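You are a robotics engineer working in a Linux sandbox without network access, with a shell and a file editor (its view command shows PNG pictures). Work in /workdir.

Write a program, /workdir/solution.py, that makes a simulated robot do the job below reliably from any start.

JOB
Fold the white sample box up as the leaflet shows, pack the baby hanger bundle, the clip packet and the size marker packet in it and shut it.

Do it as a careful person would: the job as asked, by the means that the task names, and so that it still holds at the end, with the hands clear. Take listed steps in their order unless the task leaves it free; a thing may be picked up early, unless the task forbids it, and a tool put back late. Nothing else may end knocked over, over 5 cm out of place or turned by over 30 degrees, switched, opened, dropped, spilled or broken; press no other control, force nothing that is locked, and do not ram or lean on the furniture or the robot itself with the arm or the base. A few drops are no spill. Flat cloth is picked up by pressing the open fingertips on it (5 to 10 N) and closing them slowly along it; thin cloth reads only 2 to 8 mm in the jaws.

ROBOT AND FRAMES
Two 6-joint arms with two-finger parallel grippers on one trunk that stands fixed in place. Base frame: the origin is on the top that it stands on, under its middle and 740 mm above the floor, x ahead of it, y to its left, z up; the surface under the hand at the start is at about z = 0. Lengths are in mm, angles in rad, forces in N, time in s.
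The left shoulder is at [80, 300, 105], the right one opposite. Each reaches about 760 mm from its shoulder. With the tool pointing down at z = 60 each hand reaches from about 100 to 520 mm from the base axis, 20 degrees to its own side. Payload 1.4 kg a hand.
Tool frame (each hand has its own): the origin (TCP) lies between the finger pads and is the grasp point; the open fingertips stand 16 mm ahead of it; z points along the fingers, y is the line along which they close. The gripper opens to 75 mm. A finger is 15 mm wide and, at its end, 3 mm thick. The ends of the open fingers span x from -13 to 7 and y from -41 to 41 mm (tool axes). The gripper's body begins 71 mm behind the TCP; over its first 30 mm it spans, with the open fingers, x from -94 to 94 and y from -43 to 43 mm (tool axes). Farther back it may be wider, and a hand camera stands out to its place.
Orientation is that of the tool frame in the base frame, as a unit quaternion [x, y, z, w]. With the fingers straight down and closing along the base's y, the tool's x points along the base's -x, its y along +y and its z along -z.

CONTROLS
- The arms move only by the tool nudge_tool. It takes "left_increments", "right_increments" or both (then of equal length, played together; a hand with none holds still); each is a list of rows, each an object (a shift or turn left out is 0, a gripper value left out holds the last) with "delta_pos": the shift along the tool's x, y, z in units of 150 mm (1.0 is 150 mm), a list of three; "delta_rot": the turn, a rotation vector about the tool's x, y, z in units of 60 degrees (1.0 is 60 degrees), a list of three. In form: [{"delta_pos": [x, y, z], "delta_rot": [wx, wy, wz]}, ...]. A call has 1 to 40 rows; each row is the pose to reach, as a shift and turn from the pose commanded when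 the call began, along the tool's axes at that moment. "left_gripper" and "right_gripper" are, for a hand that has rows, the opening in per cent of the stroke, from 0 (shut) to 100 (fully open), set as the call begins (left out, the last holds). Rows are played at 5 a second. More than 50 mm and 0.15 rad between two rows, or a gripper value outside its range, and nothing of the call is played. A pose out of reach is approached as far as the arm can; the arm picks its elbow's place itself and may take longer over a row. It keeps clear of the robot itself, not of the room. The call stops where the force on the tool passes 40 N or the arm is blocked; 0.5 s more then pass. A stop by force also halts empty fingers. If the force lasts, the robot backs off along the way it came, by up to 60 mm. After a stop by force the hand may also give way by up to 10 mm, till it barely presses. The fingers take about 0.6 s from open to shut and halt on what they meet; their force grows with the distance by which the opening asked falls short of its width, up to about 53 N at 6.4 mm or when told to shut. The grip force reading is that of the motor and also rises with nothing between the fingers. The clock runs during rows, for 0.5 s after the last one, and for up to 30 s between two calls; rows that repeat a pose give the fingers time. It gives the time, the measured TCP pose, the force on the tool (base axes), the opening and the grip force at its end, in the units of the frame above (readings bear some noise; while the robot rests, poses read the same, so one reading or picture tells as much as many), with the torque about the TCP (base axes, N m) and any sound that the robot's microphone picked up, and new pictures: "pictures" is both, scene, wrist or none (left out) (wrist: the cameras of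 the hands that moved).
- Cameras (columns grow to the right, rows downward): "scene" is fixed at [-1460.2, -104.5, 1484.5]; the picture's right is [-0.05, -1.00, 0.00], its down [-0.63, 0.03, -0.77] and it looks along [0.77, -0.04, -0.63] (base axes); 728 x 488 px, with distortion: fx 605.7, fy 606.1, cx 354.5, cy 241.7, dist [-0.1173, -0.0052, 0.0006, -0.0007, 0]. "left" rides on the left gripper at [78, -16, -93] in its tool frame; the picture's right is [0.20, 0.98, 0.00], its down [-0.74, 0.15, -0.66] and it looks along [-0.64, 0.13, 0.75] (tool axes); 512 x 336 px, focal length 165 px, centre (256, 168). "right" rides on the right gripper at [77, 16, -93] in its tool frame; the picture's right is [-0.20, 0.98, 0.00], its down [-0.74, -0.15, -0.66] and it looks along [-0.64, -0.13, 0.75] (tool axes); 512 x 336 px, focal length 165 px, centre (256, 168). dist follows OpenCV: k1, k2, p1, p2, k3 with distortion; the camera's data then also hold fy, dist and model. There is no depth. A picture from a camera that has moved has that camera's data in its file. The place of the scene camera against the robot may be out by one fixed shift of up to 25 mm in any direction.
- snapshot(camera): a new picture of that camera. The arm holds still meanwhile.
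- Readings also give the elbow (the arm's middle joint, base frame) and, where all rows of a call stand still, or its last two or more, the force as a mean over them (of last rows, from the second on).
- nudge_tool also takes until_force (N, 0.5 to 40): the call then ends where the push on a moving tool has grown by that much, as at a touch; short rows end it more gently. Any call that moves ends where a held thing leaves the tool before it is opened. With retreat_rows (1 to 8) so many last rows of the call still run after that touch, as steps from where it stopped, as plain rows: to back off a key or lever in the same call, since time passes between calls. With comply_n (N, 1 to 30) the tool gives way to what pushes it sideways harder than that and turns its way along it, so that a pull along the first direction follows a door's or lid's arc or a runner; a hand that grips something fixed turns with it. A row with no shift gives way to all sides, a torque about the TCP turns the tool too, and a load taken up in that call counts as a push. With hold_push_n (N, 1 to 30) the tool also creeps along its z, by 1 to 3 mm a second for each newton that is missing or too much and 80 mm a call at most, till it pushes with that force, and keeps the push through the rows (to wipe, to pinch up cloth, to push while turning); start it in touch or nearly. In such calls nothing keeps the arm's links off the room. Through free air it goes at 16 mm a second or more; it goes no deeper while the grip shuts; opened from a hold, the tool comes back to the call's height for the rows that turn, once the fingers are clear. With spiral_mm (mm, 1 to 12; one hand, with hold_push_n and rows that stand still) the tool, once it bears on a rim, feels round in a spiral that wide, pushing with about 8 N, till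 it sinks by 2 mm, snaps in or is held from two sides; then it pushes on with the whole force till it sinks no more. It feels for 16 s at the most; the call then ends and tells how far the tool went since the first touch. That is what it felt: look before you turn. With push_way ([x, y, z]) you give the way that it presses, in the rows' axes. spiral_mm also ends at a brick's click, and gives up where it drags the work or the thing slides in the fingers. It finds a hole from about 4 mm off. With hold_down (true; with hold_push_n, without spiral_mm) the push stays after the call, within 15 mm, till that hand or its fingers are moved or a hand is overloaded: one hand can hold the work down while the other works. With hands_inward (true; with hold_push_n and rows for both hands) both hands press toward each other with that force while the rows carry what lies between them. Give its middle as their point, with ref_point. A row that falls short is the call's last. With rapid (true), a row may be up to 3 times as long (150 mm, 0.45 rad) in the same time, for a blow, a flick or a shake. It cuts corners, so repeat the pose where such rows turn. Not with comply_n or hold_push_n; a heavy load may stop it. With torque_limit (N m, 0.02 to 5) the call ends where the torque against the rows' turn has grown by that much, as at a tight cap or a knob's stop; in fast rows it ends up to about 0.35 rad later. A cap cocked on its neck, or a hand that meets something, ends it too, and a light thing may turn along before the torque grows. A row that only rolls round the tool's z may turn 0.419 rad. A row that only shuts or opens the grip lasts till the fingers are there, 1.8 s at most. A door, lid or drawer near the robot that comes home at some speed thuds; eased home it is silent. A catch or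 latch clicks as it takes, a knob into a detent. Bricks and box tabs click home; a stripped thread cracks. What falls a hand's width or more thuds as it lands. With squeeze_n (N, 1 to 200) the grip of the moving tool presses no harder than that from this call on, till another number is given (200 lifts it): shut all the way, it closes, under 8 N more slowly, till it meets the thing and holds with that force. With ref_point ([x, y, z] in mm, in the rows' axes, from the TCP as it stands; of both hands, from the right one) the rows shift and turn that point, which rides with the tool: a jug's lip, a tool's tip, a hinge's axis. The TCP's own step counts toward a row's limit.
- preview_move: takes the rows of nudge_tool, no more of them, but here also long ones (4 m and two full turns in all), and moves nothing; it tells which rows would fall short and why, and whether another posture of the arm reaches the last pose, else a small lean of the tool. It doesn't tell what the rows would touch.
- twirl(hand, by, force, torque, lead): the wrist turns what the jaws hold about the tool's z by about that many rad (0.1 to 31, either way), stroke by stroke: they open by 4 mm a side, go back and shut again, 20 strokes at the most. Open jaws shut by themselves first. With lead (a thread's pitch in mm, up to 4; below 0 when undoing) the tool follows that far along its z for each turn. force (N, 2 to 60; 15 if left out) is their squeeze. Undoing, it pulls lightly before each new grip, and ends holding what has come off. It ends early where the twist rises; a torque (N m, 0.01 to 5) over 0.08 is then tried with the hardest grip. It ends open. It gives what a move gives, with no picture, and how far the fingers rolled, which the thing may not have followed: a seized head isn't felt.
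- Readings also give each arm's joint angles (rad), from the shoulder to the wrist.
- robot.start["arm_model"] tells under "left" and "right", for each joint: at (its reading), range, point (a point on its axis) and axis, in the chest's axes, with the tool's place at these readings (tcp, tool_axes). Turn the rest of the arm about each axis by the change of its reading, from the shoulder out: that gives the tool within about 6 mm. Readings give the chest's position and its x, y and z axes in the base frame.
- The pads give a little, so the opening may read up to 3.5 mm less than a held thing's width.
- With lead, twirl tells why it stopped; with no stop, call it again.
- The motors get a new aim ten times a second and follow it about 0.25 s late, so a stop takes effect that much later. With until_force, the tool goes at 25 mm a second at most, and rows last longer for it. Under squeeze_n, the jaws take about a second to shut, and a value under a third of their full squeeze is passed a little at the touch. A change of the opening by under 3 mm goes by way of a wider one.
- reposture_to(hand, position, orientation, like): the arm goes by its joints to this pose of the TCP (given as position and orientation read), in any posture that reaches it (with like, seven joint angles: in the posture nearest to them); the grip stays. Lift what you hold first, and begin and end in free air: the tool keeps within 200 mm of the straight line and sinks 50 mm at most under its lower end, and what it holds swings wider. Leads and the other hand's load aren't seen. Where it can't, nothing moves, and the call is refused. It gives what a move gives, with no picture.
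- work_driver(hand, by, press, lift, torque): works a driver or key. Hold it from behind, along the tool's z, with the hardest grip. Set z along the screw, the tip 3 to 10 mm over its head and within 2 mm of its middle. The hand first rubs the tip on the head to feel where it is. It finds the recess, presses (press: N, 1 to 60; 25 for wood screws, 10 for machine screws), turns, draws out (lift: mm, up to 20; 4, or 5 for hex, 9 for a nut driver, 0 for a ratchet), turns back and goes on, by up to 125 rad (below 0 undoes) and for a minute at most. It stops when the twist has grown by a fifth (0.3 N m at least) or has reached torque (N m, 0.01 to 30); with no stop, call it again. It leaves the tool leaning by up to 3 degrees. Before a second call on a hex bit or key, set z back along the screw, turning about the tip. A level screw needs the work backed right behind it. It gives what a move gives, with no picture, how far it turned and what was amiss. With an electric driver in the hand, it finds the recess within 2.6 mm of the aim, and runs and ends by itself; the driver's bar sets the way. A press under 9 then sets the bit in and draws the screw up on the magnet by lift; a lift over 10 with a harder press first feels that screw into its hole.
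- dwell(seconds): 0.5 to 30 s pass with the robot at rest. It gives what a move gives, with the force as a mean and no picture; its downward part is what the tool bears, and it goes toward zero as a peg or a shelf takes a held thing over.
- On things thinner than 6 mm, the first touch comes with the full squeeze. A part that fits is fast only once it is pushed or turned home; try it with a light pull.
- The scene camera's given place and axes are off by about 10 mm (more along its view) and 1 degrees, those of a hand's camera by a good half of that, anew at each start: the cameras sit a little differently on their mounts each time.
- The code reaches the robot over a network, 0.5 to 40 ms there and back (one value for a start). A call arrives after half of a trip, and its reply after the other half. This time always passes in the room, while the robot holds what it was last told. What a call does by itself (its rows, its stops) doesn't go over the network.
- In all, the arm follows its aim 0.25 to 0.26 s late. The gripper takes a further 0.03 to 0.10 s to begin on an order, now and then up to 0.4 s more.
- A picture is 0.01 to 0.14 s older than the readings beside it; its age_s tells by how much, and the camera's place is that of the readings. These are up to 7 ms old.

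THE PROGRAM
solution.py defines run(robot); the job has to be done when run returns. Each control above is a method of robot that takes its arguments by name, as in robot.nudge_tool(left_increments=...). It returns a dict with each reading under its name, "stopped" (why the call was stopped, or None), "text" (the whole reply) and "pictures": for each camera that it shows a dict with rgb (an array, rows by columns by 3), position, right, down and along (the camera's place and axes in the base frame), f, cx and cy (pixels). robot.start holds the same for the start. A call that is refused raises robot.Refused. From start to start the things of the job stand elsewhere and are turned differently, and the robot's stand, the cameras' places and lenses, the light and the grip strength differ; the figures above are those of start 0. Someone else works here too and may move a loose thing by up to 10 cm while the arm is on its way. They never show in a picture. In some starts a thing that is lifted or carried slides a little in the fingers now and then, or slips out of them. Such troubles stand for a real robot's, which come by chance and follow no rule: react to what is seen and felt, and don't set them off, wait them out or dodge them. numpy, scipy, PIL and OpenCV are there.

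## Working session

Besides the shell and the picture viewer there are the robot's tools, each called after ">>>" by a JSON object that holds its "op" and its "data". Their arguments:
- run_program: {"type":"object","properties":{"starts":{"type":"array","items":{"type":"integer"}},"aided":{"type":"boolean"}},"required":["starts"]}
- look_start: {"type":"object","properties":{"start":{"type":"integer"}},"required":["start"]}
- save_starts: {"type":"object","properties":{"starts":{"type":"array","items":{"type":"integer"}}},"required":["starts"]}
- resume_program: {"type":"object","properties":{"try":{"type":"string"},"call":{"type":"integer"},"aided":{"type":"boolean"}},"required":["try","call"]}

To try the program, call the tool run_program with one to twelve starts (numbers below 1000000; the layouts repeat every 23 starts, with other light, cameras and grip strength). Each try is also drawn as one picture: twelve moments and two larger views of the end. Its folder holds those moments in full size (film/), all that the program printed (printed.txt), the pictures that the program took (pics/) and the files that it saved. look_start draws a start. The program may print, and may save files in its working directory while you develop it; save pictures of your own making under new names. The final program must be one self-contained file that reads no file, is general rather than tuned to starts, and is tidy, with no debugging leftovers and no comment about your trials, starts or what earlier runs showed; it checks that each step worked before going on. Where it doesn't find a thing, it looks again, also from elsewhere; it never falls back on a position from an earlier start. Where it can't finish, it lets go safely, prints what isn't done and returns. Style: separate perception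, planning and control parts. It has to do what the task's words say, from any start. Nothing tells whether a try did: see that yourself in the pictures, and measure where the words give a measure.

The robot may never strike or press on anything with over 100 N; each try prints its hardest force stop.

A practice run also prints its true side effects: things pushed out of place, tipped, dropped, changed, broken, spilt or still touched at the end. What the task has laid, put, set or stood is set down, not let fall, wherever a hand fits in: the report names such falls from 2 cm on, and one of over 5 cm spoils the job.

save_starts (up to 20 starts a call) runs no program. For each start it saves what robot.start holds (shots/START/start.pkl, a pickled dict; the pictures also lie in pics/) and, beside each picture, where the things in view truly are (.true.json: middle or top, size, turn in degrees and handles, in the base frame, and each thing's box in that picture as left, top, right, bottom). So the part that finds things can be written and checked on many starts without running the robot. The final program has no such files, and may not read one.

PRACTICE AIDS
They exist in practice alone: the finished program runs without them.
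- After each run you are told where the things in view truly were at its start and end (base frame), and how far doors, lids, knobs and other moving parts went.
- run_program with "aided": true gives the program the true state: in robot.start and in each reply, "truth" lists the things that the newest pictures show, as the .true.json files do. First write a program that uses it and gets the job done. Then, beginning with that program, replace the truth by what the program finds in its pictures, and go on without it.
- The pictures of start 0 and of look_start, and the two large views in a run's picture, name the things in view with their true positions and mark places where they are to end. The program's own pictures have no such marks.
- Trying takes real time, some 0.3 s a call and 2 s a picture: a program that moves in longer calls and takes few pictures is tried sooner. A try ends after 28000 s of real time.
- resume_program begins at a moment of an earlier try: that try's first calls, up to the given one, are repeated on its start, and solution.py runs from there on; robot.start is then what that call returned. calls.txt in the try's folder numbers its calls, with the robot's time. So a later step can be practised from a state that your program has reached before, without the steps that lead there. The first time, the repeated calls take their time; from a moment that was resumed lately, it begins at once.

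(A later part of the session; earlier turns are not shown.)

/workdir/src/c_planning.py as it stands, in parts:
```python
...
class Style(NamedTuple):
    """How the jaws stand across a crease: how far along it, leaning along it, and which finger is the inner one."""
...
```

```bash
cd /workdir && grep -n "==\| > " runs/068_start0/full.txt | awk '/== 5/{p=1} p' | cut -d: -f2 | grep -v pin | head -20 | tr '\n' ';'; echo; awk '/== 6/{p=1} p' runs/068_start0/full.txt | grep -v ' read \|travel\|back_off\|> pin' | head -62 | cut -c1-130
```

```text
380 == 5 fold the front wall up t701;380  > break_front;399  > raise_front;419 == 6 roll the inner wall over t770;419  > roll_inner_wall;442  > roll_inner_wall;460  > press_wall_top ;514  > roll_inner_wall;537  > roll_inner_wall;    checkpoint('step');say('==',D.step,what,'t%.0f'%D.clock);step();
419 == 6 roll the inner wall over t770
419  > roll_inner_wall
419    choice 0.2 Style(along=0, lean=0, flip=0)
423   r:roll_inner_wall:2446 tip[3 -150 70] e[2 -5 -4]1d F[0 -8 2] g49.9  fw=59 iw=52
424   r:roll_inner_wall:2446 tip[2 -133 77] e[1 -1 1]1d F[0 -7 2] g49.9  fw=70
425   r:roll_inner_wall:2446 tip[2 -120 78] e[0 -1 1]1d F[1 -7 2] g49.9  fw=79
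426   r:roll_inner_wall:2446 tip[2 -107 76] e[0 -1 2]1d F[0 -6 2] g49.9  fw=88 iw=55
427   r:roll_inner_wall:2446 tip[2 -102 73] e[0 -8 3]2d F[-2 -9 5] g49.5  fw=90 wt=4 iw=63 rfe=90
428   r:roll_inner_wall:2446 tip[2 -94 69] e[0 -6 3]2d F[-1 -8 5] g49.4  wt=7 iw=78 lfe=90
429   r:roll_inner_wall:2446 tip[2 -78 59] e[0 8 1]2d F[-1 -4 4] g50.1  wt=9 iw=91
430   r:roll_inner_wall:2446 tip[2 -74 53] e[0 11 3]2d F[-1 -3 5] g49.9  wt=10 iw=97
431   r:roll_inner_wall:2448 tip[2 -77 48] e[0 -1 0]1d F[0 -5 6] g31.1  iw=113
432   r:roll_inner_wall:2448 tip[2 -79 45] e[-1 -1 4]1d F[-2 -6 8] g27.2  iw=123
433   r:roll_inner_wall:2448 tip[1 -81 45] e[-1 0 9]1d F[-2 -4 12] g22.5  wt=14 iw=125
434   r:roll_inner_wall:2448 tip[1 -83 44] e[-1 1 13]1d F[-3 -2 19] g18.6  wt=20 iw=127
435   r:roll_inner_wall:2448 tip[1 -84 42] e[-1 3 14]1d F[-4 -1 24] g13.1  wt=36 iw=126 rs=87
436   r:roll_inner_wall:2454 tip[1 -74 20] e[-1 11 -9]2d F[0 -1 -2] g40.0  fw=88 wt=26 iw=116
437   r:roll_inner_wall:2455 tip[1 -87 92] e[0 -2 -2]0d F[0 1 -2] g40.0 (487 -97 51) fw=53 wt=15 iw=77 lfe=88 rfe=88
442  > roll_inner_wall
442    choice 0.1 Style(along=0, lean=0, flip=0)
446   r:roll_inner_wall:2446 tip[2 -141 68] e[3 -7 0]2d F[0 -8 3] g49.9  fw=55 iw=76
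447   r:roll_inner_wall:2446 tip[1 -126 69] e[2 -4 2]1d F[1 -7 2] g49.9  fw=66 iw=78
448   r:roll_inner_wall:2446 tip[1 -113 67] e[1 -2 1]1d F[0 -6 2] g49.9  fw=76 wt=17 iw=83
449   r:roll_inner_wall:2446 tip[0 -102 64] e[1 -1 2]1d F[0 -7 3] g49.9  fw=84 iw=86
450   r:roll_inner_wall:2446 tip[0 -88 58] e[0 3 -1]1d F[0 -5 3] g49.8  wt=19 iw=91 lfe=89 rfe=89
451   r:roll_inner_wall:2446 tip[-1 -82 63] e[-1 7 -3]2d F[-1 1 -2] g49.9  fw=75 wt=18 iw=89
452   r:roll_inner_wall:2446 tip[-1 -87 60] e[0 1 2]0d F[-1 -5 2] g49.8  fw=71 iw=94
453   r:roll_inner_wall:2446 tip[-1 -83 54] e[0 4 5]1d F[-1 -3 5] g49.9  fw=76 wt=19 iw=96 ls=88 lfe=96 rs=88 rfe=95
454   r:roll_inner_wall:2448 tip[-1 -87 54] e[-1 -8 5]2d F[-2 -4 6] g31.3  fw=80 iw=105 ls=90 lfe=90 rs=90 rfe=89
455   r:roll_inner_wall:2448 tip[-1 -86 53] e[0 -6 12]2d F[-1 -4 13] g28.8  fw=81 wt=12 iw=113
456   r:roll_inner_wall:2448 tip[0 -81 34] e[1 2 -3]0d F[-3 -2 7] g21.2  fw=90 wt=26 iw=128 rs=88
457   r:roll_inner_wall:2448 tip[0 -84 33] e[0 0 0]0d F[0 1 2] g16.8  wt=35 iw=127
457    choice 1.2 ((85, 185), 35)
458   l:pin:2274 tip[88 187 5] e[0 3 2]1d F[4 5 14] g0.0 
459   r:roll_inner_wall:2448 tip[-1 -84 31] e[0 1 0]0d F[1 3 7] g16.3 
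460   r:roll_inner_wall:2448 tip[-1 -88 29] e[0 0 1]0d F[-1 -1 10] g8.4  wt=55 iw=124 rfe=90
460  > press_wall_top 
461   r:press_wall_top:2463 tip[-1 -82 23] e[-1 6 -5]1d F[0 2 1] g24.7  wt=40 iw=118
462   r:press_wall_top:2464 tip[13 -83 32] e[-10 -5 3]3d F[-2 -1 4] g24.1 (491 -90 53) wt=36 iw=120
463   r:press_wall_top:2465 tip[17 -87 31] e[-6 -1 4]2d F[-1 7 1] g15.0  wt=42 iw=126
464   r:press_wall_top:2466 tip[18 -87 30] e[-6 -1 11]2d F[-2 0 12] g14.5  wt=44
465   r:press_wall_top:2468 tip[19 -86 27] e[-5 -1 7]1d F[-2 2 25] g13.4  wt=49 iw=124
466   r:press_wall_top:2468 tip[19 -83 23] e[-5 2 3]1d F[0 1 30] g12.4 (492 -89 53) wt=50
467   r:press_wall_top:2468 tip[19 -83 22] e[-4 1 3]1d F[-1 2 33] g11.5  wt=54 iw=122
468   r:press_wall_top:2469 tip[20 -83 22] e[-4 1 3]1d F[-2 2 33] g11.2  wt=55
469   r:press_wall_top:2472 tip[18 -87 31] e[-5 -2 2]2d F[-1 1 -3] g11.2 (492 -89 53) t1
470   r:press_wall_top:2463 tip[19 -83 32] e[-4 2 3]1d F[-1 0 1] g24.2 (492 -89 53) fw=89 wt=43 iw=112
471   r:press_wall_top:2464 tip[18 -84 36] e[-6 -5 7]3d F[-1 1 4] g24.2 (491 -90 53) wt=40 iw=115
472   r:press_wall_top:2465 tip[21 -87 32] e[-3 -2 6]2d F[-1 5 0] g12.9  fw=90 wt=48 iw=124
473   r:press_wall_top:2466 tip[22 -87 32] e[-3 -2 12]2d F[-3 0 9] g12.5  wt=49
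474   r:press_wall_top:2468 tip[23 -87 29] e[-2 -1 10]2d F[-1 3 23] g11.7  wt=52 iw=122
475   r:press_wall_top:2468 tip[23 -84 25] e[-1 1 6]1d F[-2 1 29] g11.4  wt=54
476   r:press_wall_top:2468 tip[23 -84 25] e[-1 1 5]2d F[-1 2 34] g10.5  wt=57 iw=121
477   r:press_wall_top:2469 tip[24 -85 24] e[-1 0 4]2d F[-1 1 33] g10.5  wt=67 iw=113 bw=-2
478   r:press_wall_top:2472 tip[22 -88 33] e[-2 -2 4]2d F[-1 1 -3] g10.6 (491 -90 53) t1 wt=60 iw=117 bw=0
479   r:press_wall_top:2463 tip[23 -84 34] e[-2 2 6]1d F[-2 2 -2] g23.9 (491 -90 53) fw=88 wt=50 iw=105 ls=89
480   r:press_wall_top:2464 tip[19 -84 35] e[-6 -5 6]3d F[-1 1 4] g24.3 (491 -91 53) wt=48 iw=108
481   r:press_wall_top:2465 tip[23 -89 31] e[-3 -3 5]1d F[0 6 0] g10.5  fw=90 wt=56 iw=121
482   r:press_wall_top:2466 tip[23 -88 31] e[-2 -3 11]2d F[-3 0 7] g10.3  wt=58
483   r:press_wall_top:2468 tip[24 -86 28] e[-2 0 9]2d F[-3 0 23] g8.9  wt=60 iw=120
484   r:press_wall_top:2468 tip[24 -85 25] e[-2 1 5]2d F[-4 -2 28] g9.0 
485   r:press_wall_top:2468 tip[25 -85 25] e[-1 1 5]2d F[-5 -1 35] g9.0  wt=61 iw=119
```

```bash
cd /workdir && for s in 1 3 4 6 9 13 15 20 17; do echo "S$s: $(grep -c '> roll_inner' runs/068_start$s/full.txt) rolls"; awk '/== 6/{p=1} /== 7/{p=0} p' runs/068_start$s/full.txt | grep -a 'roll_inner_wall:\|choice.*Style\|click' | head -17 | sed 's/r:roll_inner_wall:[0-9]*//; s/tip//; s/  */ /g; s/!! .*click.*/CLICK/' | cut -c1-100 | awk 'NR==1||NR>=8' ; done
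```

```text
S1: 1 rolls
471 choice 0.2 Style(along=0, lean=10, flip=1)
481 [-2 -74 57] e[-1 12 -1]3d F[1 -5 3] g49.9 wt=8 iw=96 lfe=90 rfe=90
482 [-2 -75 52] e[-1 10 2]2d F[0 -4 5] g49.9 iw=102
483 [-1 -78 49] e[-1 -2 1]0d F[-1 -5 6] g31.1 iw=116
484 [-1 -80 46] e[-1 -2 4]1d F[0 -4 7] g26.3 wt=10 iw=124
485 [-2 -81 44] e[-1 0 8]1d F[0 -4 11] g22.8 wt=15 iw=127
486 [-2 -84 43] e[-1 0 12]1d F[0 -2 16] g17.2 wt=27 ls=86 rs=86
487 [-2 -87 42] e[-1 0 13]1d F[-1 -1 20] g11.5 wt=44 iw=125
522 CLICK
525 [-19 -90 29] e[2 1 1]0d F[-1 1 -2] g39.6 wt=85
526 [-18 -96 91] e[3 -4 -3]1d F[1 0 -2] g39.6 
S3: 2 rolls
413 choice 0.2 Style(along=0, lean=10, flip=1)
423 [-1 -72 57] e[0 14 -1]3d F[0 -5 3] g49.7 iw=95 lfe=97 rfe=94
424 [-1 -73 52] e[0 13 2]3d F[1 -5 5] g49.7 wt=9 iw=101 lfe=95
425 [-2 -77 50] e[0 0 0]0d F[1 0 2] g31.0 iw=115 lfe=90 rs=83 rfe=91
427 [-2 -78 50] e[-1 -1 1]1d F[0 -1 3] g31.0 
428 [-3 -79 50] e[0 0 0]0d F[1 2 3] g31.5 iw=118 rfe=90
437 choice 0.2 Style(along=0, lean=10, flip=1)
441 [0 -146 70] e[1 -4 -2]1d F[1 -6 2] g49.8 fw=59 wt=2 iw=74
442 [0 -134 73] e[1 -4 0]1d F[0 -8 3] g49.8 fw=69
443 [0 -123 74] e[0 -4 1]1d F[0 -7 3] g49.8 fw=78 lfe=88 rfe=88
444 [0 -107 72] e[1 -1 2]1d F[1 -9 4] g49.6 fw=90 iw=76 lfe=90 rfe=90
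S4: 1 rolls
435 choice 0.1 Style(along=0, lean=10, flip=1)
445 [-1 -68 55] e[-3 16 -3]4d F[0 -3 3] g49.9 wt=7 iw=99 lfe=90 rfe=90
446 [0 -76 51] e[-3 9 1]2d F[-1 -2 4] g50.1 fw=86 iw=109 lfe=89 rfe=89
447 [0 -76 47] e[-2 0 -1]0d F[1 -5 4] g31.3 fw=89 wt=8 iw=122
448 [-1 -77 47] e[0 0 0]0d F[1 1 2] g29.2 iw=124 rs=85
450 [0 -78 43] e[-2 1 1]1d F[-1 -4 7] g26.4 fw=90
451 [0 -80 42] e[-2 1 6]1d F[-1 -1 10] g21.7 wt=21 iw=126 ls=86
452 [0 -82 41] e[-2 1 9]1d F[-1 -1 13] g16.7 wt=33 iw=125 rs=87
453 [0 -86 37] e[-2 1 9]2d F[-2 -1 16] g8.6 wt=53
460 CLICK
464 [-29 -88 30] e[1 -1 2]1d F[0 2 -2] g39.4 l=0
S6: 1 rolls
451 choice 0.0 Style(along=0, lean=0, flip=0)
461 [-2 -86 61] e[0 2 3]1d F[0 -5 3] g49.4 wt=4 iw=104 rfe=89
462 [-2 -81 56] e[0 6 6]2d F[-1 -3 7] g49.5 fw=84 rs=84 rfe=97
463 [-2 -80 44] e[0 -2 -5]1d F[-1 -6 4] g30.9 fw=88 wt=6 iw=126 rs=88 rfe=89
464 [-2 -81 43] e[0 -1 1]1d F[-1 -5 4] g26.1 fw=89 iw=132 ls=88
465 [-2 -83 42] e[0 0 0]0d F[0 2 0] g21.5 wt=13 iw=134
467 [-2 -84 42] e[0 -1 5]0d F[0 -3 6] g21.1 
468 [-3 -83 38] e[0 0 0]0d F[-1 4 0] g19.1 (499 -81 48) t1 fw=90 wt=21 rs=89
470 [-3 -85 35] e[0 0 4]1d F[-2 1 8] g17.0 (499 -81 48)
471 [-3 -89 33] e[0 0 5]1d F[-2 0 11] g9.4 wt=50 iw=126 ls=89
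508 CLICK
S9: 3 rolls
416 choice 0.1 Style(along=0, lean=0, flip=0)
426 [5 -78 58] e[1 9 0]3d F[1 -6 4] g50.0 wt=9 iw=92
427 [4 -77 53] e[1 10 3]3d F[-1 -4 5] g50.0 iw=97 ls=86 lfe=92
428 [4 -80 50] e[1 -2 1]1d F[-1 -6 6] g31.4 iw=112 lfe=90 rfe=91
429 [5 -82 50] e[0 0 0]0d F[0 1 1] g28.9 fw=89 iw=117 rfe=90
438 choice 0.0 Style(along=0, lean=0, flip=0)
442 [4 -150 71] e[1 -7 -1]1d F[-1 -8 2] g49.8 fw=57 wt=2 iw=69
443 [4 -137 74] e[0 -6 1]1d F[0 -7 2] g49.8 fw=66
444 [4 -121 75] e[0 -2 2]1d F[1 -7 2] g49.8 fw=79 rfe=88
445 [3 -106 72] e[0 0 2]1d F[0 -8 3] g50.1 fw=90 iw=72 lfe=90 rfe=90
446 [3 -101 69] e[0 -6 3]1d F[-1 -6 4] g50.1 wt=5 iw=82
S13: 1 rolls
456 choice 0.1 Style(along=0, lean=0, flip=0)
466 [-1 -81 57] e[1 7 -1]2d F[0 -5 3] g49.9 wt=6 iw=101
467 [-1 -77 50] e[0 10 0]2d F[1 -3 4] g49.9 iw=107
468 [-2 -78 49] e[0 0 0]1d F[0 -3 3] g29.5 iw=119 rs=84
469 [-2 -79 48] e[0 0 0]0d F[-1 -1 3] g26.4 wt=11 iw=121
471 [-2 -79 46] e[0 1 4]0d F[-2 2 7] g26.1 iw=123
472 [-2 -80 40] e[0 0 0]0d F[0 1 0] g24.5 (489 -80 48) wt=15 iw=128 rs=86
474 [-2 -81 39] e[-1 2 2]1d F[-2 1 8] g21.8 
475 [-2 -84 38] e[-1 2 6]1d F[-2 -1 12] g16.7 wt=32 iw=126
476 [-2 -88 36] e[-1 1 7]0d F[0 0 15] g8.2 wt=53 rs=87
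494 CLICK
S15: 1 rolls
602 choice 0.1 Style(along=0, lean=0, flip=0)
612 [2 -79 60] e[2 6 2]2d F[0 -6 3] g49.6 iw=88
613 [1 -79 50] e[2 7 0]2d F[0 -5 4] g49.9 wt=14 iw=100 lfe=90
614 [1 -80 48] e[1 -3 0]1d F[0 -6 5] g31.2 fw=88 iw=112
615 [1 -81 48] e[0 0 0]0d F[0 2 0] g28.7 iw=117
617 [1 -81 48] e[0 0 0]0d F[-1 0 2] g26.1 
619 [-1 -81 46] e[0 -2 4]0d F[1 -1 7] g26.1 iw=120
620 [0 -82 46] e[0 0 0]0d F[0 3 0] g24.1 fw=90 iw=124
622 [0 -82 41] e[1 -1 5]0d F[-1 -2 12] g21.6 wt=18 iw=128
623 [0 -84 40] e[0 0 8]0d F[-1 -3 15] g17.2 wt=28 iw=127
624 [0 -88 37] e[0 -1 9]1d F[-1 -1 17] g9.2 wt=51 iw=125 ls=87
S20: 1 rolls
449 choice 0.2 Style(along=0, lean=0, flip=0)
459 [3 -79 59] e[2 8 1]2d F[-1 -5 3] g49.5 wt=21 iw=82
460 [3 -80 54] e[1 6 4]1d F[0 -4 4] g49.5 iw=90
461 [3 -77 49] e[1 0 0]1d F[0 -5 5] g30.5 wt=24 iw=102
462 [2 -78 43] e[0 1 1]1d F[-1 -4 6] g29.2 fw=89 iw=113 rfe=90
463 [2 -81 42] e[0 0 6]1d F[-1 -5 8] g22.0 wt=27 iw=119 rs=86
464 [2 -83 41] e[0 1 9]1d F[-1 -3 13] g17.0 fw=90 wt=31 iw=125
465 [2 -87 38] e[0 0 10]1d F[-2 -1 16] g9.3 wt=51 rs=87
483 CLICK
487 [30 -89 28] e[-3 -1 0]1d F[0 0 -3] g39.7 
488 [32 -93 92] e[-2 -5 -1]2d F[0 -1 -3] g39.7 
S17: 4 rolls
431 choice 0.0 Style(along=0, lean=0, flip=0)
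441 [1 -74 58] e[1 11 0]3d F[-1 -5 3] g50.1 wt=8 iw=93
442 [1 -74 52] e[0 11 2]3d F[0 -4 4] g50.2 iw=98
443 [1 -77 50] e[0 -1 2]1d F[-2 -6 5] g31.7 wt=9 iw=111
444 [0 -80 45] e[0 -1 3]1d F[0 -4 6] g26.1 fw=89 iw=125
445 [0 -82 45] e[0 0 0]0d F[-1 0 2] g21.7 fw=90 wt=12 iw=129
447 [0 -82 45] e[0 0 0]0d F[1 1 1] g23.6 iw=129
449 [1 -82 44] e[0 0 0]0d F[-1 0 4] g20.8 
451 [0 -82 41] e[0 -1 5]1d F[-2 0 12] g20.9 wt=13
452 [0 -83 40] e[0 0 9]0d F[-2 -2 18] g17.7 wt=20
453 [0 -85 39] e[0 1 11]1d F[-3 -2 21] g13.2 wt=34 iw=128 ls=88
```

```bash
cd /workdir && f(){ awk -v a=$2 -v b=$3 '$1>=a&&$1<=b' runs/068_start$1/full.txt | grep -a 'press_wall_top:\|click\|roll_inner_wall:245' | sed 's/r:press_wall_top:24//; s/r:roll_inner_wall:/R/; s/tip//; s/  */ /g; s/!! .*click.*/CLICK/' | cut -c1-90; }; echo S0; f 0 486 510; echo S1; f 1 488 526; echo S20; f 20 466 488;  echo S4; f 4 454 465; grep -n "def press_wall_top" -A16 solution.py | cut -c1-20 | tr '\n' ' '; grep -a "heard" runs/068_start20/full.txt | head -3
```

```text
S0
486 69 [25 -84 24] e[-1 2 4]2d F[-2 3 34] g12.0 wt=70 iw=106
487 72 [24 -88 33] e[-2 -2 4]2d F[-1 0 -4] g10.6 (491 -91 53) t1 wt=64 iw=114
488 63 [24 -84 35] e[-2 2 6]1d F[-2 2 -3] g24.0 (491 -91 53) fw=88 wt=52 iw=102
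489 64 [20 -84 36] e[-5 -5 7]2d F[-1 0 4] g24.1 wt=50 iw=105
490 65 [23 -89 33] e[-3 -3 6]2d F[0 5 0] g10.0 fw=90 wt=57 iw=120
491 66 [23 -88 32] e[-2 -2 13]2d F[-2 1 6] g9.7 wt=59
492 68 [24 -87 30] e[-2 -1 11]3d F[-6 0 25] g8.6 wt=60
493 68 [25 -85 27] e[-2 1 7]3d F[-5 -1 27] g8.6 
494 68 [25 -84 26] e[-1 1 7]3d F[-5 0 35] g8.6 wt=61 iw=119
495 69 [25 -84 25] e[-1 2 6]2d F[-3 0 36] g12.1 wt=70 iw=105
496 72 [24 -88 34] e[-2 -2 5]2d F[-1 1 -3] g10.6 (491 -91 53) t1 wt=65 iw=113
497 63 [24 -85 35] e[-2 1 7]2d F[-3 1 -2] g24.0 (491 -91 53) fw=88 wt=54 iw=103
498 64 [23 -84 36] e[-5 -5 8]2d F[-1 1 5] g23.8 (490 -92 52) wt=51
499 65 [25 -89 33] e[-2 -3 6]2d F[-1 5 0] g9.8 fw=90 wt=58 iw=120
500 66 [26 -89 32] e[-2 -3 13]2d F[-2 0 7] g9.6 wt=59
501 68 [27 -88 31] e[-1 -2 11]3d F[-5 1 23] g8.7 
502 68 [27 -85 27] e[-1 1 7]3d F[-5 0 29] g8.7 
503 68 [27 -85 27] e[-1 1 7]3d F[-3 1 34] g8.7 wt=61 iw=119
504 69 [28 -82 24] e[0 4 5]2d F[-3 2 34] g17.4 fw=89 wt=83 iw=84
505 72 [25 -87 34] e[0 0 0]0d F[0 1 0] g13.7 (492 -92 53) t1 wt=65 iw=108
507 72 [25 -89 33] e[-1 -4 4]2d F[-4 -1 4] g9.4 
508 R2454 [27 -89 32] e[0 -4 4]1d F[-2 -2 1] g40.3 fw=88 wt=56 iw=96
509 R2455 [27 -92 99] e[0 -7 6]2d F[-1 0 -3] g40.7 fw=52 wt=42 iw=74 lfe=88 rfe=88
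S1
488 63 [-2 -81 22] e[-2 5 -6]2d F[-1 2 -4] g24.2 wt=35 iw=124
489 64 [-8 -81 24] e[16 2 -5]4d F[-1 5 -2] g24.2 (493 -101 48)
490 65 [-8 -83 25] e[12 8 -1]3d F[0 8 0] g21.9 (492 -103 47)
491 66 [-8 -83 24] e[12 7 5]3d F[3 2 7] g21.9 
492 68 [-9 -83 22] e[11 8 3]3d F[3 4 24] g21.3 wt=38
493 68 [-10 -81 18] e[10 9 -1]4d F[4 2 29] g21.2 wt=39 iw=123
494 68 [-10 -81 18] e[10 9 -2]4d F[2 3 37] g21.2 wt=41 iw=121
495 69 [-10 -81 18] e[10 9 -2]4d F[3 2 35] g21.2 
496 72 [-9 -84 27] e[11 6 -1]3d F[2 5 -2] g18.1 iw=124
497 63 [-14 -83 30] e[6 7 2]3d F[0 5 -1] g23.9 wt=34 iw=122
498 64 [-12 -82 31] e[8 2 3]2d F[-2 6 0] g23.8 wt=33 ls=88 rs=88
499 65 [-14 -85 30] e[7 6 4]2d F[0 6 1] g18.6 wt=36 iw=126
500 66 [-13 -86 29] e[7 5 9]1d F[3 3 7] g16.2 wt=41
501 68 [-14 -85 26] e[6 5 6]2d F[2 3 25] g15.6 wt=45 iw=123
502 68 [-15 -84 22] e[6 7 2]2d F[4 0 30] g15.5 wt=46
503 68 [-15 -84 21] e[6 7 1]2d F[4 0 37] g15.7 wt=50 iw=119
504 69 [-15 -84 21] e[5 6 1]2d F[4 1 38] g15.7 
505 72 [-14 -87 30] e[6 4 1]2d F[0 6 -3] g12.8 iw=122
506 63 [-15 -86 31] e[6 5 2]2d F[2 1 -1] g24.4 wt=42 iw=117
507 64 [-13 -83 31] e[8 1 2]2d F[-1 5 1] g24.4 fw=89 wt=40 iw=116
508 65 [-14 -87 29] e[6 4 3]1d F[1 8 0] g13.9 fw=90 wt=47 iw=123
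509 66 [-14 -89 28] e[7 2 8]1d F[4 0 8] g11.9 wt=52
510 68 [-16 -87 25] e[5 4 5]1d F[2 3 24] g11.8 wt=56 iw=120
511 68 [-16 -86 21] e[5 5 1]2d F[3 1 30] g11.7 wt=61 iw=116
512 68 [-16 -86 19] e[5 5 0]2d F[3 2 36] g12.3 wt=70 iw=108
513 69 [-16 -86 19] e[5 5 0]2d F[4 2 37] g12.3 
514 72 [-15 -88 29] e[6 3 0]1d F[1 5 -2] g10.7 wt=66 iw=113
515 63 [-16 -86 30] e[5 5 1]2d F[2 2 -2] g23.9 fw=89 wt=56 iw=106
516 64 [-12 -83 30] e[8 1 2]2d F[-2 5 0] g24.2 wt=53 iw=105
517 65 [-16 -89 29] e[5 2 2]1d F[0 7 0] g9.3 fw=90 wt=59 iw=120
518 66 [-15 -90 27] e[5 1 8]1d F[6 -1 10] g9.3 
519 68 [-16 -89 25] e[5 3 6]0d F[4 3 25] g9.4 wt=61 iw=119
520 68 [-17 -87 21] e[4 4 2]1d F[5 2 29] g9.4 wt=63 iw=117
521 68 [-17 -87 19] e[4 4 0]1d F[4 1 34] g9.4 wt=79 iw=101 ls=89 rs=89
522 CLICK
522 69 [-17 -87 17] e[4 4 -3]1d F[3 1 34] g11.1 wt=89 iw=91
523 71 [-17 -87 17] e[4 4 -3]1d F[2 3 34] g11.1 
524 72 [-17 -89 28] e[3 2 -1]1d F[1 -1 -2] g9.5 wt=86 iw=94
525 R2454 [-19 -90 29] e[2 1 1]0d F[-1 1 -2] g39.6 wt=85
526 R2455 [-18 -96 91] e[3 -4 -3]1d F[1 0 -2] g39.6 
S20
466 63 [1 -81 25] e[0 6 -4]1d F[-2 0 1] g24.2 wt=39 iw=119
467 64 [19 -80 22] e[-15 0 -6]4d F[-2 0 3] g24.3 (510 -74 45) wt=37 iw=123
468 65 [20 -85 23] e[-14 2 -4]4d F[-3 5 1] g13.8 wt=49
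469 66 [20 -87 21] e[-14 0 2]4d F[-2 0 9] g10.5 wt=55
470 68 [19 -85 17] e[-15 2 -2]4d F[-1 1 25] g8.3 wt=59 iw=121 bw=-1
471 68 [19 -84 13] e[-15 3 -7]4d F[-2 0 31] g8.3 
472 68 [19 -84 12] e[-15 3 -7]4d F[-2 1 36] g8.3 wt=60 iw=120
473 69 [19 -83 11] e[-15 4 -8]4d F[-2 1 35] g12.8 wt=70 iw=105 rs=88
474 72 [20 -87 22] e[0 0 0]0d F[0 0 2] g13.7 wt=65 iw=111
476 72 [21 -86 22] e[-12 0 -6]3d F[-4 6 -1] g10.5 iw=115
477 63 [26 -84 26] e[-7 3 -2]2d F[-3 6 0] g23.7 (510 -72 45) fw=89 wt=57 iw=106
478 64 [27 -81 25] e[-6 -1 -3]2d F[-1 -1 3] g23.9 wt=53
479 65 [27 -88 26] e[-6 -1 -1]2d F[-1 5 -1] g9.1 fw=90 wt=60 iw=120
480 66 [27 -88 25] e[-7 -1 6]2d F[-1 0 8] g9.1 
481 68 [27 -87 22] e[-6 1 2]2d F[0 2 23] g9.2 wt=63 iw=116
482 68 [27 -84 16] e[-7 3 -3]2d F[-1 1 28] g9.2 wt=67 iw=113
483 CLICK
483 68 [27 -84 14] e[-7 3 -5]2d F[-1 0 34] g9.1 wt=80 iw=100
484 69 [26 -84 14] e[-7 3 -6]2d F[0 3 33] g10.4 wt=87 iw=94
485 71 [27 -84 14] e[-6 3 -6]2d F[-1 3 34] g10.5 wt=91 iw=89
486 72 [28 -88 26] e[-5 0 -2]1d F[0 2 -2] g10.4 wt=90
487 R2454 [30 -89 28] e[-3 -1 0]1d F[0 0 -3] g39.7 
488 R2455 [32 -93 92] e[-2 -5 -1]2d F[0 -1 -3] g39.7 
S4
454 63 [0 -80 24] e[-1 7 -5]1d F[0 0 0] g24.0 (487 -80 48) wt=41 iw=119 ls=88
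455 64 [-17 -80 28] e[14 1 -1]4d F[-1 5 0] g24.2 (486 -81 47) wt=37 iw=121
456 65 [-19 -84 27] e[11 3 1]3d F[1 6 1] g14.3 (486 -82 47) wt=47 iw=123 rs=88
457 66 [-19 -86 26] e[11 2 6]3d F[4 2 6] g11.6 wt=53
458 68 [-21 -85 22] e[9 2 2]2d F[3 3 21] g10.8 wt=57 iw=120
459 68 [-22 -85 18] e[8 3 -2]2d F[2 2 29] g9.9 wt=60 iw=119
460 CLICK
460 68 [-22 -86 16] e[8 2 -4]2d F[3 2 34] g10.4 wt=80 iw=100 bw=-1 ls=89
461 69 [-21 -86 14] e[8 2 -6]2d F[2 3 33] g10.6 (486 -82 47) t1 wt=91 iw=90 l=2 rs=89
462 71 [-22 -86 14] e[8 2 -6]2d F[3 3 33] g10.5 
463 72 [-20 -87 25] e[10 1 -4]3d F[2 1 -3] g10.6 (486 -82 47)
464 R2454 [-29 -88 30] e[1 -1 2]1d F[0 2 -2] g39.4 l=0
465 R2455 [-29 -88 92] e[2 0 -1]1d F[1 1 -3] g39.4 
2459:    def press_w 2460-        """With 2461-        arm, bo 2462-        for _ i 2463-            arm 2464-            arm 2465-            sel 2466-            sel 2467-            for 2468-                2469-            sel 2470-            if  2471-                2472-            sel 2473-            if  2474-                2475- 483   !! heard: click, click
```

```bash
cd /workdir && g(){ awk -v a=$2 -v b=$3 '$1>=a&&$1<=b' runs/068_start$1/full.txt | grep -av 'travel\|back_off\|> pin\|choice\|l:pin' | sed 's/r:press_wall_top:24/P/; s/r:roll_inner_wall:24/R/; s/tip//; s/  */ /g; s/!! .*click.*/CLICK/; s/doubt.*err/err/; s/cpu.*//' | cut -c1-${4:-100}; }; g 17 454 560 | grep -v "^4[89][0-9] R46\|^5[0-3][0-9] P6[3-8]" | head -75
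```

```text
454 P63 [0 -82 24] e[0 5 -5]1d F[0 0 2] g24.1 (486 -80 50) wt=29 iw=127
455 P64 [4 -80 24] e[-16 -3 -4]5d F[-2 0 2] g24.6 (489 -69 52)
456 P65 [5 -83 24] e[-12 1 -2]3d F[-2 6 2] g21.8 (490 -66 53) wt=33 rs=88
457 P66 [5 -83 24] e[-12 1 4]3d F[-3 0 12] g21.1 wt=34
458 P68 [4 -81 19] e[-13 2 0]3d F[-2 3 24] g19.3 wt=38
459 P68 [4 -81 15] e[-13 2 -5]3d F[-3 3 29] g17.0 wt=41 iw=125
460 P68 [4 -83 14] e[-13 0 -6]3d F[-4 2 33] g12.9 wt=50 iw=123 bw=-1
461 P69 [4 -83 14] e[-13 0 -6]3d F[-2 1 35] g12.8 wt=52
462 P72 [5 -87 25] e[-12 -3 -3]3d F[-1 2 -3] g12.3 wt=53 iw=122
463 P63 [7 -81 27] e[-10 1 -1]2d F[-3 2 0] g24.7 (490 -65 53) wt=41 iw=116
464 P64 [7 -82 28] e[-9 -5 0]3d F[-2 0 3] g24.0 (490 -66 53) wt=39 iw=118 bw=-0
465 P65 [9 -86 27] e[-8 -3 1]2d F[-1 5 2] g14.0 (490 -65 53) wt=47 iw=124
466 P66 [9 -86 26] e[-7 -3 7]2d F[-2 0 7] g12.8 wt=50
467 P68 [8 -84 22] e[-8 -1 2]1d F[-2 1 24] g11.8 wt=54 iw=122
468 P68 [8 -84 17] e[-8 -1 -2]1d F[-2 0 29] g10.7 wt=57
469 P68 [8 -84 16] e[-9 -1 -3]1d F[-2 2 34] g9.7 wt=60 iw=120
470 P69 [8 -84 16] e[-9 -1 -4]1d F[-2 4 32] g10.0 wt=66 iw=114 bw=-1
471 P72 [9 -87 28] e[-7 -4 0]2d F[-1 0 -3] g9.9 wt=61 iw=118 bw=0
472 P63 [11 -82 29] e[-6 1 0]1d F[-2 -1 0] g24.1 fw=89 wt=50 iw=108
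473 P64 [10 -83 29] e[-8 -6 0]3d F[-1 0 4] g24.4 (490 -66 53) wt=47 iw=111
474 P65 [11 -88 28] e[-6 -4 1]2d F[0 5 1] g11.4 fw=90 wt=54 iw=121
475 P66 [12 -89 26] e[-5 -4 7]2d F[-2 1 7] g9.1 wt=58
476 P68 [12 -87 23] e[-5 -3 3]2d F[-1 2 22] g9.2 wt=60 iw=120
477 P68 [11 -84 18] e[-5 -1 -2]1d F[-2 1 29] g9.2 (490 -65 53)
478 P68 [11 -84 17] e[-6 -1 -2]1d F[0 2 35] g9.2 wt=61 iw=118
479 P69 [11 -83 16] e[-6 0 -3]0d F[0 1 34] g12.2 wt=70 iw=106
480 P72 [12 -86 29] e[0 0 0]0d F[-1 0 0] g13.7 wt=61 iw=112
481 trying again, as a move was stopped in row 2 (right hand): the held thing left the tool; the com
485 read [485] agree 0.68/145 err(-0.4 2.3 -0.2) wt38-30 iw78-29 lfe88-4 rfe88-12 
488 read [485, 488] agree 0.83/255 err(-0.3 1.9 -0.4) wt38-15 iw78+15 ls88+3 
489 > roll_inner_wall
500 R46 [0 -92 56] e[1 -7 6]2d F[-2 -6 5] g50.1 fw=43 wt=40 iw=80 lfe=85
501 R48 [0 -94 55] e[1 -18 7]4d F[-1 -7 7] g31.5 lfe=91
502 R48 [0 -93 54] e[0 -14 12]4d F[-2 -6 9] g27.5 fw=41 wt=41 rfe=90
503 R48 [-1 -93 49] e[0 -12 13]4d F[-2 -6 16] g23.0 fw=36 wt=44 iw=82 ls=90 rs=90
504 R48 [-6 -44 6] e[-5 37 -26]9d F[-1 0 2] g16.3 fw=21 wt=38 iw=78 ls=87 lfe=89 rs=88 rfe=88
505 R48 [-1 -74 18] e[0 11 -10]3d F[0 1 -2] g0.0 
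505 > press_wall_top 
513 P69 [38 -77 13] e[4 9 -6]3d F[2 0 32] g9.8 bw=-2
514 P72 [40 -84 31] e[5 2 2]2d F[1 1 -2] g9.9 fw=15 wt=42 iw=93 ls=88 rfe=86
522 P69 [38 -77 13] e[3 9 -6]3d F[1 2 32] g9.6 (488 -71 52) t1
523 P72 [39 -84 29] e[5 2 0]2d F[1 1 -2] g9.9 (488 -71 52) wt=43 iw=95 ls=88 lfe=89
531 P69 [38 -76 13] e[4 9 -6]3d F[0 2 32] g9.5 
532 P72 [40 -84 29] e[5 2 1]2d F[1 -1 -1] g9.9 wt=43 iw=94 ls=88 lfe=89
540 P69 [39 -76 13] e[5 9 -6]3d F[1 3 32] g9.7 (488 -71 52) t1
541 P72 [41 -85 32] e[6 1 3]2d F[1 -1 -1] g9.9 (488 -71 52) wt=42 iw=92 ls=88 lfe=89
542 P63 [40 -85 32] e[6 1 4]2d F[1 -1 -2] g24.0 fw=9 wt=41 rfe=79
543 P64 [32 -80 28] e[-2 0 0]2d F[1 0 1] g24.0 fw=13 wt=39 iw=89
544 P65 [35 -91 29] e[1 -4 2]1d F[1 4 1] g0.0 fw=15 wt=41 iw=91
545 P66 [35 -87 22] e[1 -1 2]0d F[0 0 4] g0.0 wt=42 iw=97 rfe=82
546 P68 [39 -86 20] e[5 0 0]1d F[2 -1 19] g0.0 wt=44 iw=99 ls=92 lfe=90 rfe=84
547 P68 [39 -84 16] e[4 2 -4]2d F[1 1 25] g0.0 
548 P68 [38 -83 13] e[4 3 -7]2d F[1 0 31] g0.0 
549 P69 [38 -77 13] e[4 8 -6]3d F[2 1 32] g9.7 (488 -71 52) t1
550 P72 [40 -85 30] e[6 1 1]2d F[1 -1 -2] g10.0 (488 -71 52) wt=43 iw=94 ls=88 lfe=89
551 R54 [40 -85 33] e[5 1 5]2d F[0 -2 0] g40.1 fw=3 wt=40 iw=88 rfe=79
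552 R55 [41 -92 95] e[7 -5 1]2d F[0 -1 -2] g40.2 fw=18 wt=37 iw=78
554 read [554] agree 0.82/166 err(-0.1 0.3 -0.2) wt37-12 iw78+13 ls88+4 rfe79+9 
557 read [554, 557] agree 0.67/333 err(0.9 1.5 -0.1) fw18+30 wt37-12 lfe89-3 rfe79+10 
557 BAD look err(0.9 1.5 -0.1) fw18+30 wt37-12 lfe89-3 rfe79+10
557 > roll_inner_wall
```

```bash
cd /workdir && cat > g.sh <<'E'
#!/bin/sh
# usage: g.sh run from to [width]   (compact log)
awk -v a=$2 -v b=$3 '$1>=a&&$1<=b' /workdir/runs/$1/full.txt | grep -av 'travel\|back_off\|> pin\|l:pin' | sed 's/\([lr]\):[a-z_]*:[0-9][0-9]/\1/; s/tip//; s/  */ /g; s/!! .*click.*/CLICK/; s/doubt.*err/err/; s/cpu.*//; s/Style(along=/S(/; s/lean=//; s/flip=//; s/; the commanded.*//' | cut -c1-${4:-105}
E
chmod +x g.sh; ./g.sh 068_start17 482 499; echo; ./g.sh 068_start17 558 580; sed -n '/^def crease_scores/,$p' src/b_perception.py
```

```text
485 read [485] agree 0.68/145 err(-0.4 2.3 -0.2) wt38-30 iw78-29 lfe88-4 rfe88-12 
488 read [485, 488] agree 0.83/255 err(-0.3 1.9 -0.4) wt38-15 iw78+15 ls88+3 
488 choice 0.2 ((85, 240), 15)
489 > roll_inner_wall
489 choice 0.0 S(0, 0, 0)
493 r46 [-1 -131 62] e[0 -1 -4]0d F[0 -6 1] g50.0 iw=79
494 r46 [-1 -119 66] e[0 1 0]1d F[-1 -7 0] g50.0 
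495 r46 [-2 -109 65] e[0 0 -1]1d F[0 -6 1] g50.0 
496 r46 [-2 -99 64] e[-1 1 1]1d F[-1 -6 1] g50.0 fw=56 lfe=90
497 r46 [-1 -95 63] e[-1 -5 3]1d F[-1 -7 3] g50.0 fw=59 lfe=95
498 r46 [0 -90 64] e[1 -2 -2]1d F[0 -2 -2] g50.0 fw=58 lfe=92
499 r46 [1 -86 62] e[2 -1 4]1d F[-1 -6 3] g50.0 fw=51 wt=39 lfe=87

561 r46 [2 -132 62] e[1 1 -2]1d F[1 -5 0] g50.0 fw=25 wt=40 iw=85
562 r46 [1 -122 63] e[1 0 -2]1d F[1 -7 1] g50.0 fw=30 bw=-1 rfe=83
563 r46 [-1 -108 63] e[-2 3 -1]1d F[1 -7 1] g50.1 wt=38 iw=79
564 r46 [-1 -97 63] e[-1 3 0]1d F[0 -5 1] g50.1 
565 r46 [0 -94 59] e[-1 -4 0]1d F[0 -5 2] g50.1 fw=28
566 r46 [1 -90 66] e[0 -1 0]1d F[0 -1 -3] g50.1 
567 r46 [1 -87 59] e[0 -1 1]1d F[0 -6 1] g50.1 fw=27 wt=40 iw=85
568 r46 [1 -87 52] e[0 -1 2]1d F[-2 -3 2] g50.1 fw=23 wt=42 iw=91 rfe=86
569 r48 [1 -83 49] e[0 -6 1]1d F[0 -4 1] g31.3 fw=29 wt=45 iw=95 lfe=96 rfe=96
570 r48 [1 -83 43] e[0 -4 2]1d F[-2 -5 2] g26.4 fw=28 wt=46 iw=100
571 r48 [0 -81 37] e[0 0 1]1d F[-1 -6 2] g21.4 wt=49 iw=105
572 r48 [0 -78 30] e[-1 5 -1]2d F[0 -6 2] g16.6 wt=51 iw=110
573 r48 [-2 -78 26] e[-2 8 -2]2d F[0 -4 1] g0.3 wt=38 iw=79 lfe=89 rfe=88
573 > press_wall_top 
574 r63 [-2 -80 26] e[-3 6 -3]2d F[-1 -2 0] g24.0 fw=22
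575 r64 [30 -77 27] e[-6 2 -1]2d F[0 0 2] g24.0 fw=13 wt=41 iw=91
576 r65 [32 -87 27] e[-3 0 1]1d F[1 5 1] g0.0 fw=15 wt=42
577 r66 [32 -85 22] e[-3 1 3]1d F[0 1 5] g0.0 fw=14 wt=43 iw=96 lfe=91
578 r68 [38 -84 20] e[2 3 1]2d F[1 -1 21] g0.0 wt=44 iw=98 ls=92
579 r68 [37 -81 16] e[1 5 -4]2d F[0 0 27] g0.0 
580 r68 [37 -81 14] e[1 5 -6]3d F[0 0 31] g0.0 
def crease_scores(sight, boxes, leaflet, name):
    """How well a view fits each of some boxes that differ in one crease: by the edges of the panels that turn with it,
    unless these are the edges of something else, and by what they cover."""
    view, camera, own = sight.view, sight.camera, TURNS_WITH[name]
    table = np.array([box.frames() for box in boxes])
    rest = np.where(own[:, None, None], shift(z=-1e5), table[0])
    others = Edges(view, camera, rest, leaflet)
    slots = view.project(camera, apply(boxes[0].place, SLOT_POINTS))[0]
    lines = np.vstack([others.pixels, slots])
    normals = np.vstack([others.normals, unit(np.gradient(slots, axis=0)[:, ::-1] * (1, -1) + 1e-9)])
    pixels = np.argwhere(np.abs(sight.evidence[::4, ::4]) > 0.3)[:, ::-1] * 4
    rays = view.rays(camera, pixels)
    centre = table[0, list(PANELS).index(name), :3, 3] - camera[:3, 3]
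    radius = max(np.linalg.norm(apply(frame, panel.outline) - camera[:3, 3] - centre, axis=1).max()
                 for frame, panel in zip(table[0, own], np.array(list(PANELS.values()))[own]))
    near = np.flatnonzero(centre @ centre - np.maximum(rays @ centre, 0) ** 2 < radius ** 2)
    near = near[np.isinf(panel_depths(rest, camera[:3, 3], rays[near]).min(1))]
    evidence, scores = sight.evidence[pixels[near, 1], pixels[near, 0]], []
    for frames in table:
        edges = Edges(view, camera, frames, leaflet, name).match(3.0)
        offsets = (edges.pixels + edges.misses[:, None] * edges.normals)[:, None] - lines
        taken = ((np.abs((offsets * normals).sum(-1)) < 2.5) & (np.linalg.norm(offsets, axis=-1) < 7)
                 & (np.abs(edges.normals @ normals.T) > 0.9)).any(1)
        marks = np.where(edges.found, ~taken * (0.8 - (edges.misses / 5) ** 2), -0.4)
        covered = np.isfinite(panel_depths(frames, camera[:3, 3], rays[near], own).min(1))
        scores.append(edges.weights @ marks + 0.08 * evidence @ covered)
    return np.array(scores)


def scan_crease(sights, box, leaflet, name, expected, span):
    """The angle, within a span of the expected one, at which a crease fits the pictures best. With no span the
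    crease was not meant to move, and another angle has to fit much better."""
    span, reluctance = (span, 2.0) if span else (45, 16.0)
    angles = expected + 3.0 * np.arange(-(span // 3), span // 3 + 1)
    angles = angles[np.abs(angles - 45) < 75]
    boxes = [box.folded({name: angle}) for angle in angles]
    scores = sum(crease_scores(sight, boxes, leaflet, name) for sight in sights)
    return angles[np.argmax(scores - reluctance * ((angles - expected) / span) ** 2)]


def loose_creases(box):
    """The creases that may have moved: those that are folded or border on a raised side, and are not locked."""
    locked = SIDES + FRONT + FRONT_EARS if box.locked else ()
    return [name for name in CREASES if name not in locked
            and (abs(box.angles[name]) > 3 or name in FRONT_EARS + BACK_EARS and box.angles[PANELS[name].parent] > 45)]


def read_box(sights, errors, box, leaflet, spans):
    """Fit the box's place and its creases; spans tells for some creases how far off they may be."""
    views, loose = [sight.view for sight in sights], loose_creases(box)
    fit, spans = Fit(Unknowns(box, errors, spans), views, leaflet, (14, 8, 4)), dict(spans)
    scanned = list(spans)
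    for reaches in ((8, 4, 3, 2), (5, 3, 2)):
        rough = fit.box
        for name in filter(scanned.__contains__, CREASES):
            rough = rough.folded({name: scan_crease(sights, rough, leaflet, name, box.angles[name], spans.setdefault(name, 0))})
        creases = [name for name in CREASES if name in loose or name in spans]
        fit = Fit(Unknowns(rough, errors, creases, usual_place=box.place), views, leaflet, reaches)
        moved = gap(fit.box.place, rough.place)[0] > 3
        scanned = [name for name in CREASES if name in spans and moved
                   or name in creases + ['front wall'] and fit.missed(name) > 4 and fit.agreement(name) < 0.4]
        if not scanned or fit.agreement() < 0.25:
            break
    return fit


def find_blank(views, errors, guess):
    """Search widely for the flat box, in all turns, and fit it with the errors of the hand that saw it."""
    sights, shape, fits = [card_sight(view, errors) for view in views], Box(np.eye(4)).shape(), []
    found = [search_place(sights, shape, guess @ turn(Z, yaw), 280, 12, 30, 12) for yaw in range(0, 360, 30)]
    for place, _ in sorted(found, key=lambda each: -each[1])[:6]:
        fits += [Fit(Unknowns(Box(place @ shift(y=along)), errors, hand_views=views), views, None, (20, 14, 9, 5))
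                 for along in (-60, 0, 60)]
        best = max(fits, key=Fit.agreement)
        if best.agreement() > 0.8:
            break
    return Fit(Unknowns(best.box, best.errors, hand_views=views), views, None, (12, 8, 5, 3))


def find_leaflet(views, errors, box, guess, reach):
    """The leaflet's outline changes with the place it is seen from, so a wide search is made in parts."""
    sights = [card_sight(view, errors, placed_shape(box.place, box.shape())) for view in views if view.hand]
    parts = [guess @ shift(x=along) for along in np.arange(-reach, reach + 1, 70)]
    return max((search_place(sights, LEAFLET, part, 60, 20, 16, 3) for part in parts), key=lambda found: found[1])[0]
```

```bash
cd /workdir
grep -a "== 2\|> stroke\|> slide" runs/068_start10/full.txt | tr '\n' ';' | cut -c1-600; echo; n=$(grep -a "> stroke left side" runs/068_start10/full.txt | sed -n 1p | cut -d' ' -f1); ./g.sh 068_start10 $n $((n+62))
```

```text
75 == 2 fold the sides up t151;75  > stroke right side;115  > stroke right side;134  > slide (497 -105 47);147  > stroke left side;176  > stroke left side;195  > stroke left side;233  > stroke left side;252  > stroke left side;271  > stroke left side;309  > stroke left side;328  > stroke left side;

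147 read [144, 147] agree 0.96/200 err(-0.3 -0.7 -0.5) 
147 > stroke left side
147 choice 0.4 S(0, 0, 1)
151 r07 [-147 0 22] e[0 0 -2]0d F[-2 -5 1] g70.5 
152 r24 [-142 0 3] e[2 -1 4]0d F[1 -1 7] g70.4 
153 r91 [-144 0 2] e[0 -1 0]1d F[4 1 16] g70.1 
154 r91 [-142 -1 2] e[2 -1 0]0d F[-1 -3 17] g70.1 
155 r14 [-138 0 2] e[0 -1 0]1d F[-2 -3 19] g61.8 (494 -107 46)
156 r18 [-133 0 15] e[1 0 -1]1d F[-2 1 22] g58.1 ls=29
158 r29 [-144 4 30] e[-8 3 14]3d F[-1 1 -3] g55.3 (495 -107 46) ls=8
159 r32 [-153 -8 62] e[-11 -8 35]5d F[1 1 -2] g75.2 
160 r34 [-160 -4 62] e[-13 -5 35]5d F[1 3 -2] g75.2 
161 r07 [-158 -5 62] e[-11 -6 35]5d F[1 3 -2] g75.2 
162 r24 [-160 -5 34] e[-13 -6 36]5d F[1 0 1] g75.2 
163 r23 [-148 -4 42] e[-13 -5 32]5d F[-1 -4 0] g75.2 
164 r24 [-148 -4 33] e[-13 -5 35]5d F[0 0 2] g75.2 
165 r91 [-169 -11 19] e[-22 -12 17]7d F[1 1 1] g75.2 
166 r14 [-161 -6 14] e[-21 -7 12]7d F[-2 -3 1] g49.3 
167 r18 [-132 -6 17] e[2 -6 2]3d F[-1 0 1] g39.6 
168 r29 [-145 5 30] e[-10 4 14]3d F[-1 1 -2] g39.6 
169 r31 [-138 -5 45] e[-11 -5 25]5d F[-2 0 -2] g39.6 
170 r32 [-153 -6 60] e[-11 -6 33]5d F[0 1 -2] g75.1 
171 r34 [-156 -5 116] e[-9 -5 36]6d F[1 5 -3] g75.1 
173 read [173] agree 0.95/84 err(0.0 -0.1 -0.6) 
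176 read [173, 176] agree 0.97/206 err(0.3 1.2 -0.4) 
176 > stroke left side
176 choice 0.4 S(0, 0, 1)
180 r07 [-155 -1 54] e[-9 -3 21]2d F[0 -4 1] g75.1 
181 r24 [-156 1 21] e[-10 -1 23]2d F[1 0 2] g75.1 
182 r23 [-147 2 28] e[-10 0 18]2d F[-1 -1 -2] g75.1 
183 r24 [-148 2 20] e[-10 0 22]2d F[0 -1 2] g75.1 
184 r91 [-164 -3 7] e[-18 -5 5]4d F[1 0 4] g75.1 (494 -107 46)
185 r14 [-151 -5 6] e[-19 -5 4]4d F[-2 -5 7] g50.0 (494 -114 45) ls=3
186 r18 [-140 -4 14] e[-9 -2 -2]1d F[-3 0 6] g39.0 (493 -111 45) ls=4
187 r29 [-141 7 19] e[-9 10 3]2d F[-2 3 -2] g39.1 (491 -110 45) ls=7
188 r31 [-133 -1 31] e[-10 3 11]3d F[-2 2 -2] g39.1 
189 r32 [-150 -6 45] e[-11 -2 19]2d F[1 0 -3] g75.0 
190 r34 [-153 -11 103] e[-10 -7 23]3d F[2 4 -2] g75.0 
192 read [192] agree 0.96/86 err(-0.1 -0.5 -0.2) 
195 read [192, 195] agree 0.96/186 err(0.7 -1.0 -0.2) 
195 > stroke left side
195 choice 0.4 S(0, 0, 1)
199 r07 [-155 -3 51] e[-9 -3 21]2d F[-1 0 2] g70.0 
200 r24 [-152 -2 21] e[-9 -1 23]2d F[0 -1 2] g70.0 
201 r23 [-143 0 28] e[-7 0 18]2d F[0 0 -2] g70.0 
202 r24 [-144 -1 21] e[-8 -1 23]2d F[0 0 2] g70.0 
203 r91 [-159 -4 6] e[-16 -5 5]4d F[1 0 2] g70.1 (492 -111 45)
204 r14 [-148 -7 5] e[-16 -5 4]4d F[-1 -2 4] g48.7 (492 -117 44) ls=4
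205 r29 [-142 1 10] e[-10 2 8]3d F[-1 0 -4] g48.8 ls=7
206 r31 [-136 -6 33] e[-9 -5 22]2d F[0 0 -3] g49.0 (492 -116 44)
207 r32 [-147 -4 31] e[-7 -2 22]2d F[2 4 -1] g74.6 
208 r34 [-147 -6 45] e[-7 -4 19]2d F[-2 0 -2] g74.6 
209 r07 [-148 -5 46] e[-8 -4 19]3d F[-1 -2 -3] g70.8 
```

```bash
cd /workdir && awk '$1>=156&&$1<=159' runs/068_start10/full.txt | cut -c1-250; sed -n '154,161p' runs/068_start10/calls.txt | cut -c1-300; grep -a -h "force" runs/068_start*/calls.txt | cut -c1-200 | head; ls runs/068_start10 | head -20
```

```text
156   r:roll_up:2318 tip[-133 0 15] e[1 0 -1]1d F[-2 1 22] g58.1  ls=29
158   r:roll_up:2329 tip[-144 4 30] e[-8 3 14]3d F[-1 1 -3] g55.3 (495 -107 46) ls=8
159   r:roll_up:2332 tip[-153 -8 62] e[-11 -8 35]5d F[1 1 -2] g75.2 
154 290.1 s nudge_tool
155 292.3 s nudge_tool
156 294.3 s nudge_tool
157 294.9 s dwell
158 295.8 s nudge_tool
159 296.7 s nudge_tool
160 298.2 s nudge_tool
161 299.0 s nudge_tool
calls.txt
ck
film
film.png
full.txt
log.pkl
pics
printed.txt
solution.py
views
```

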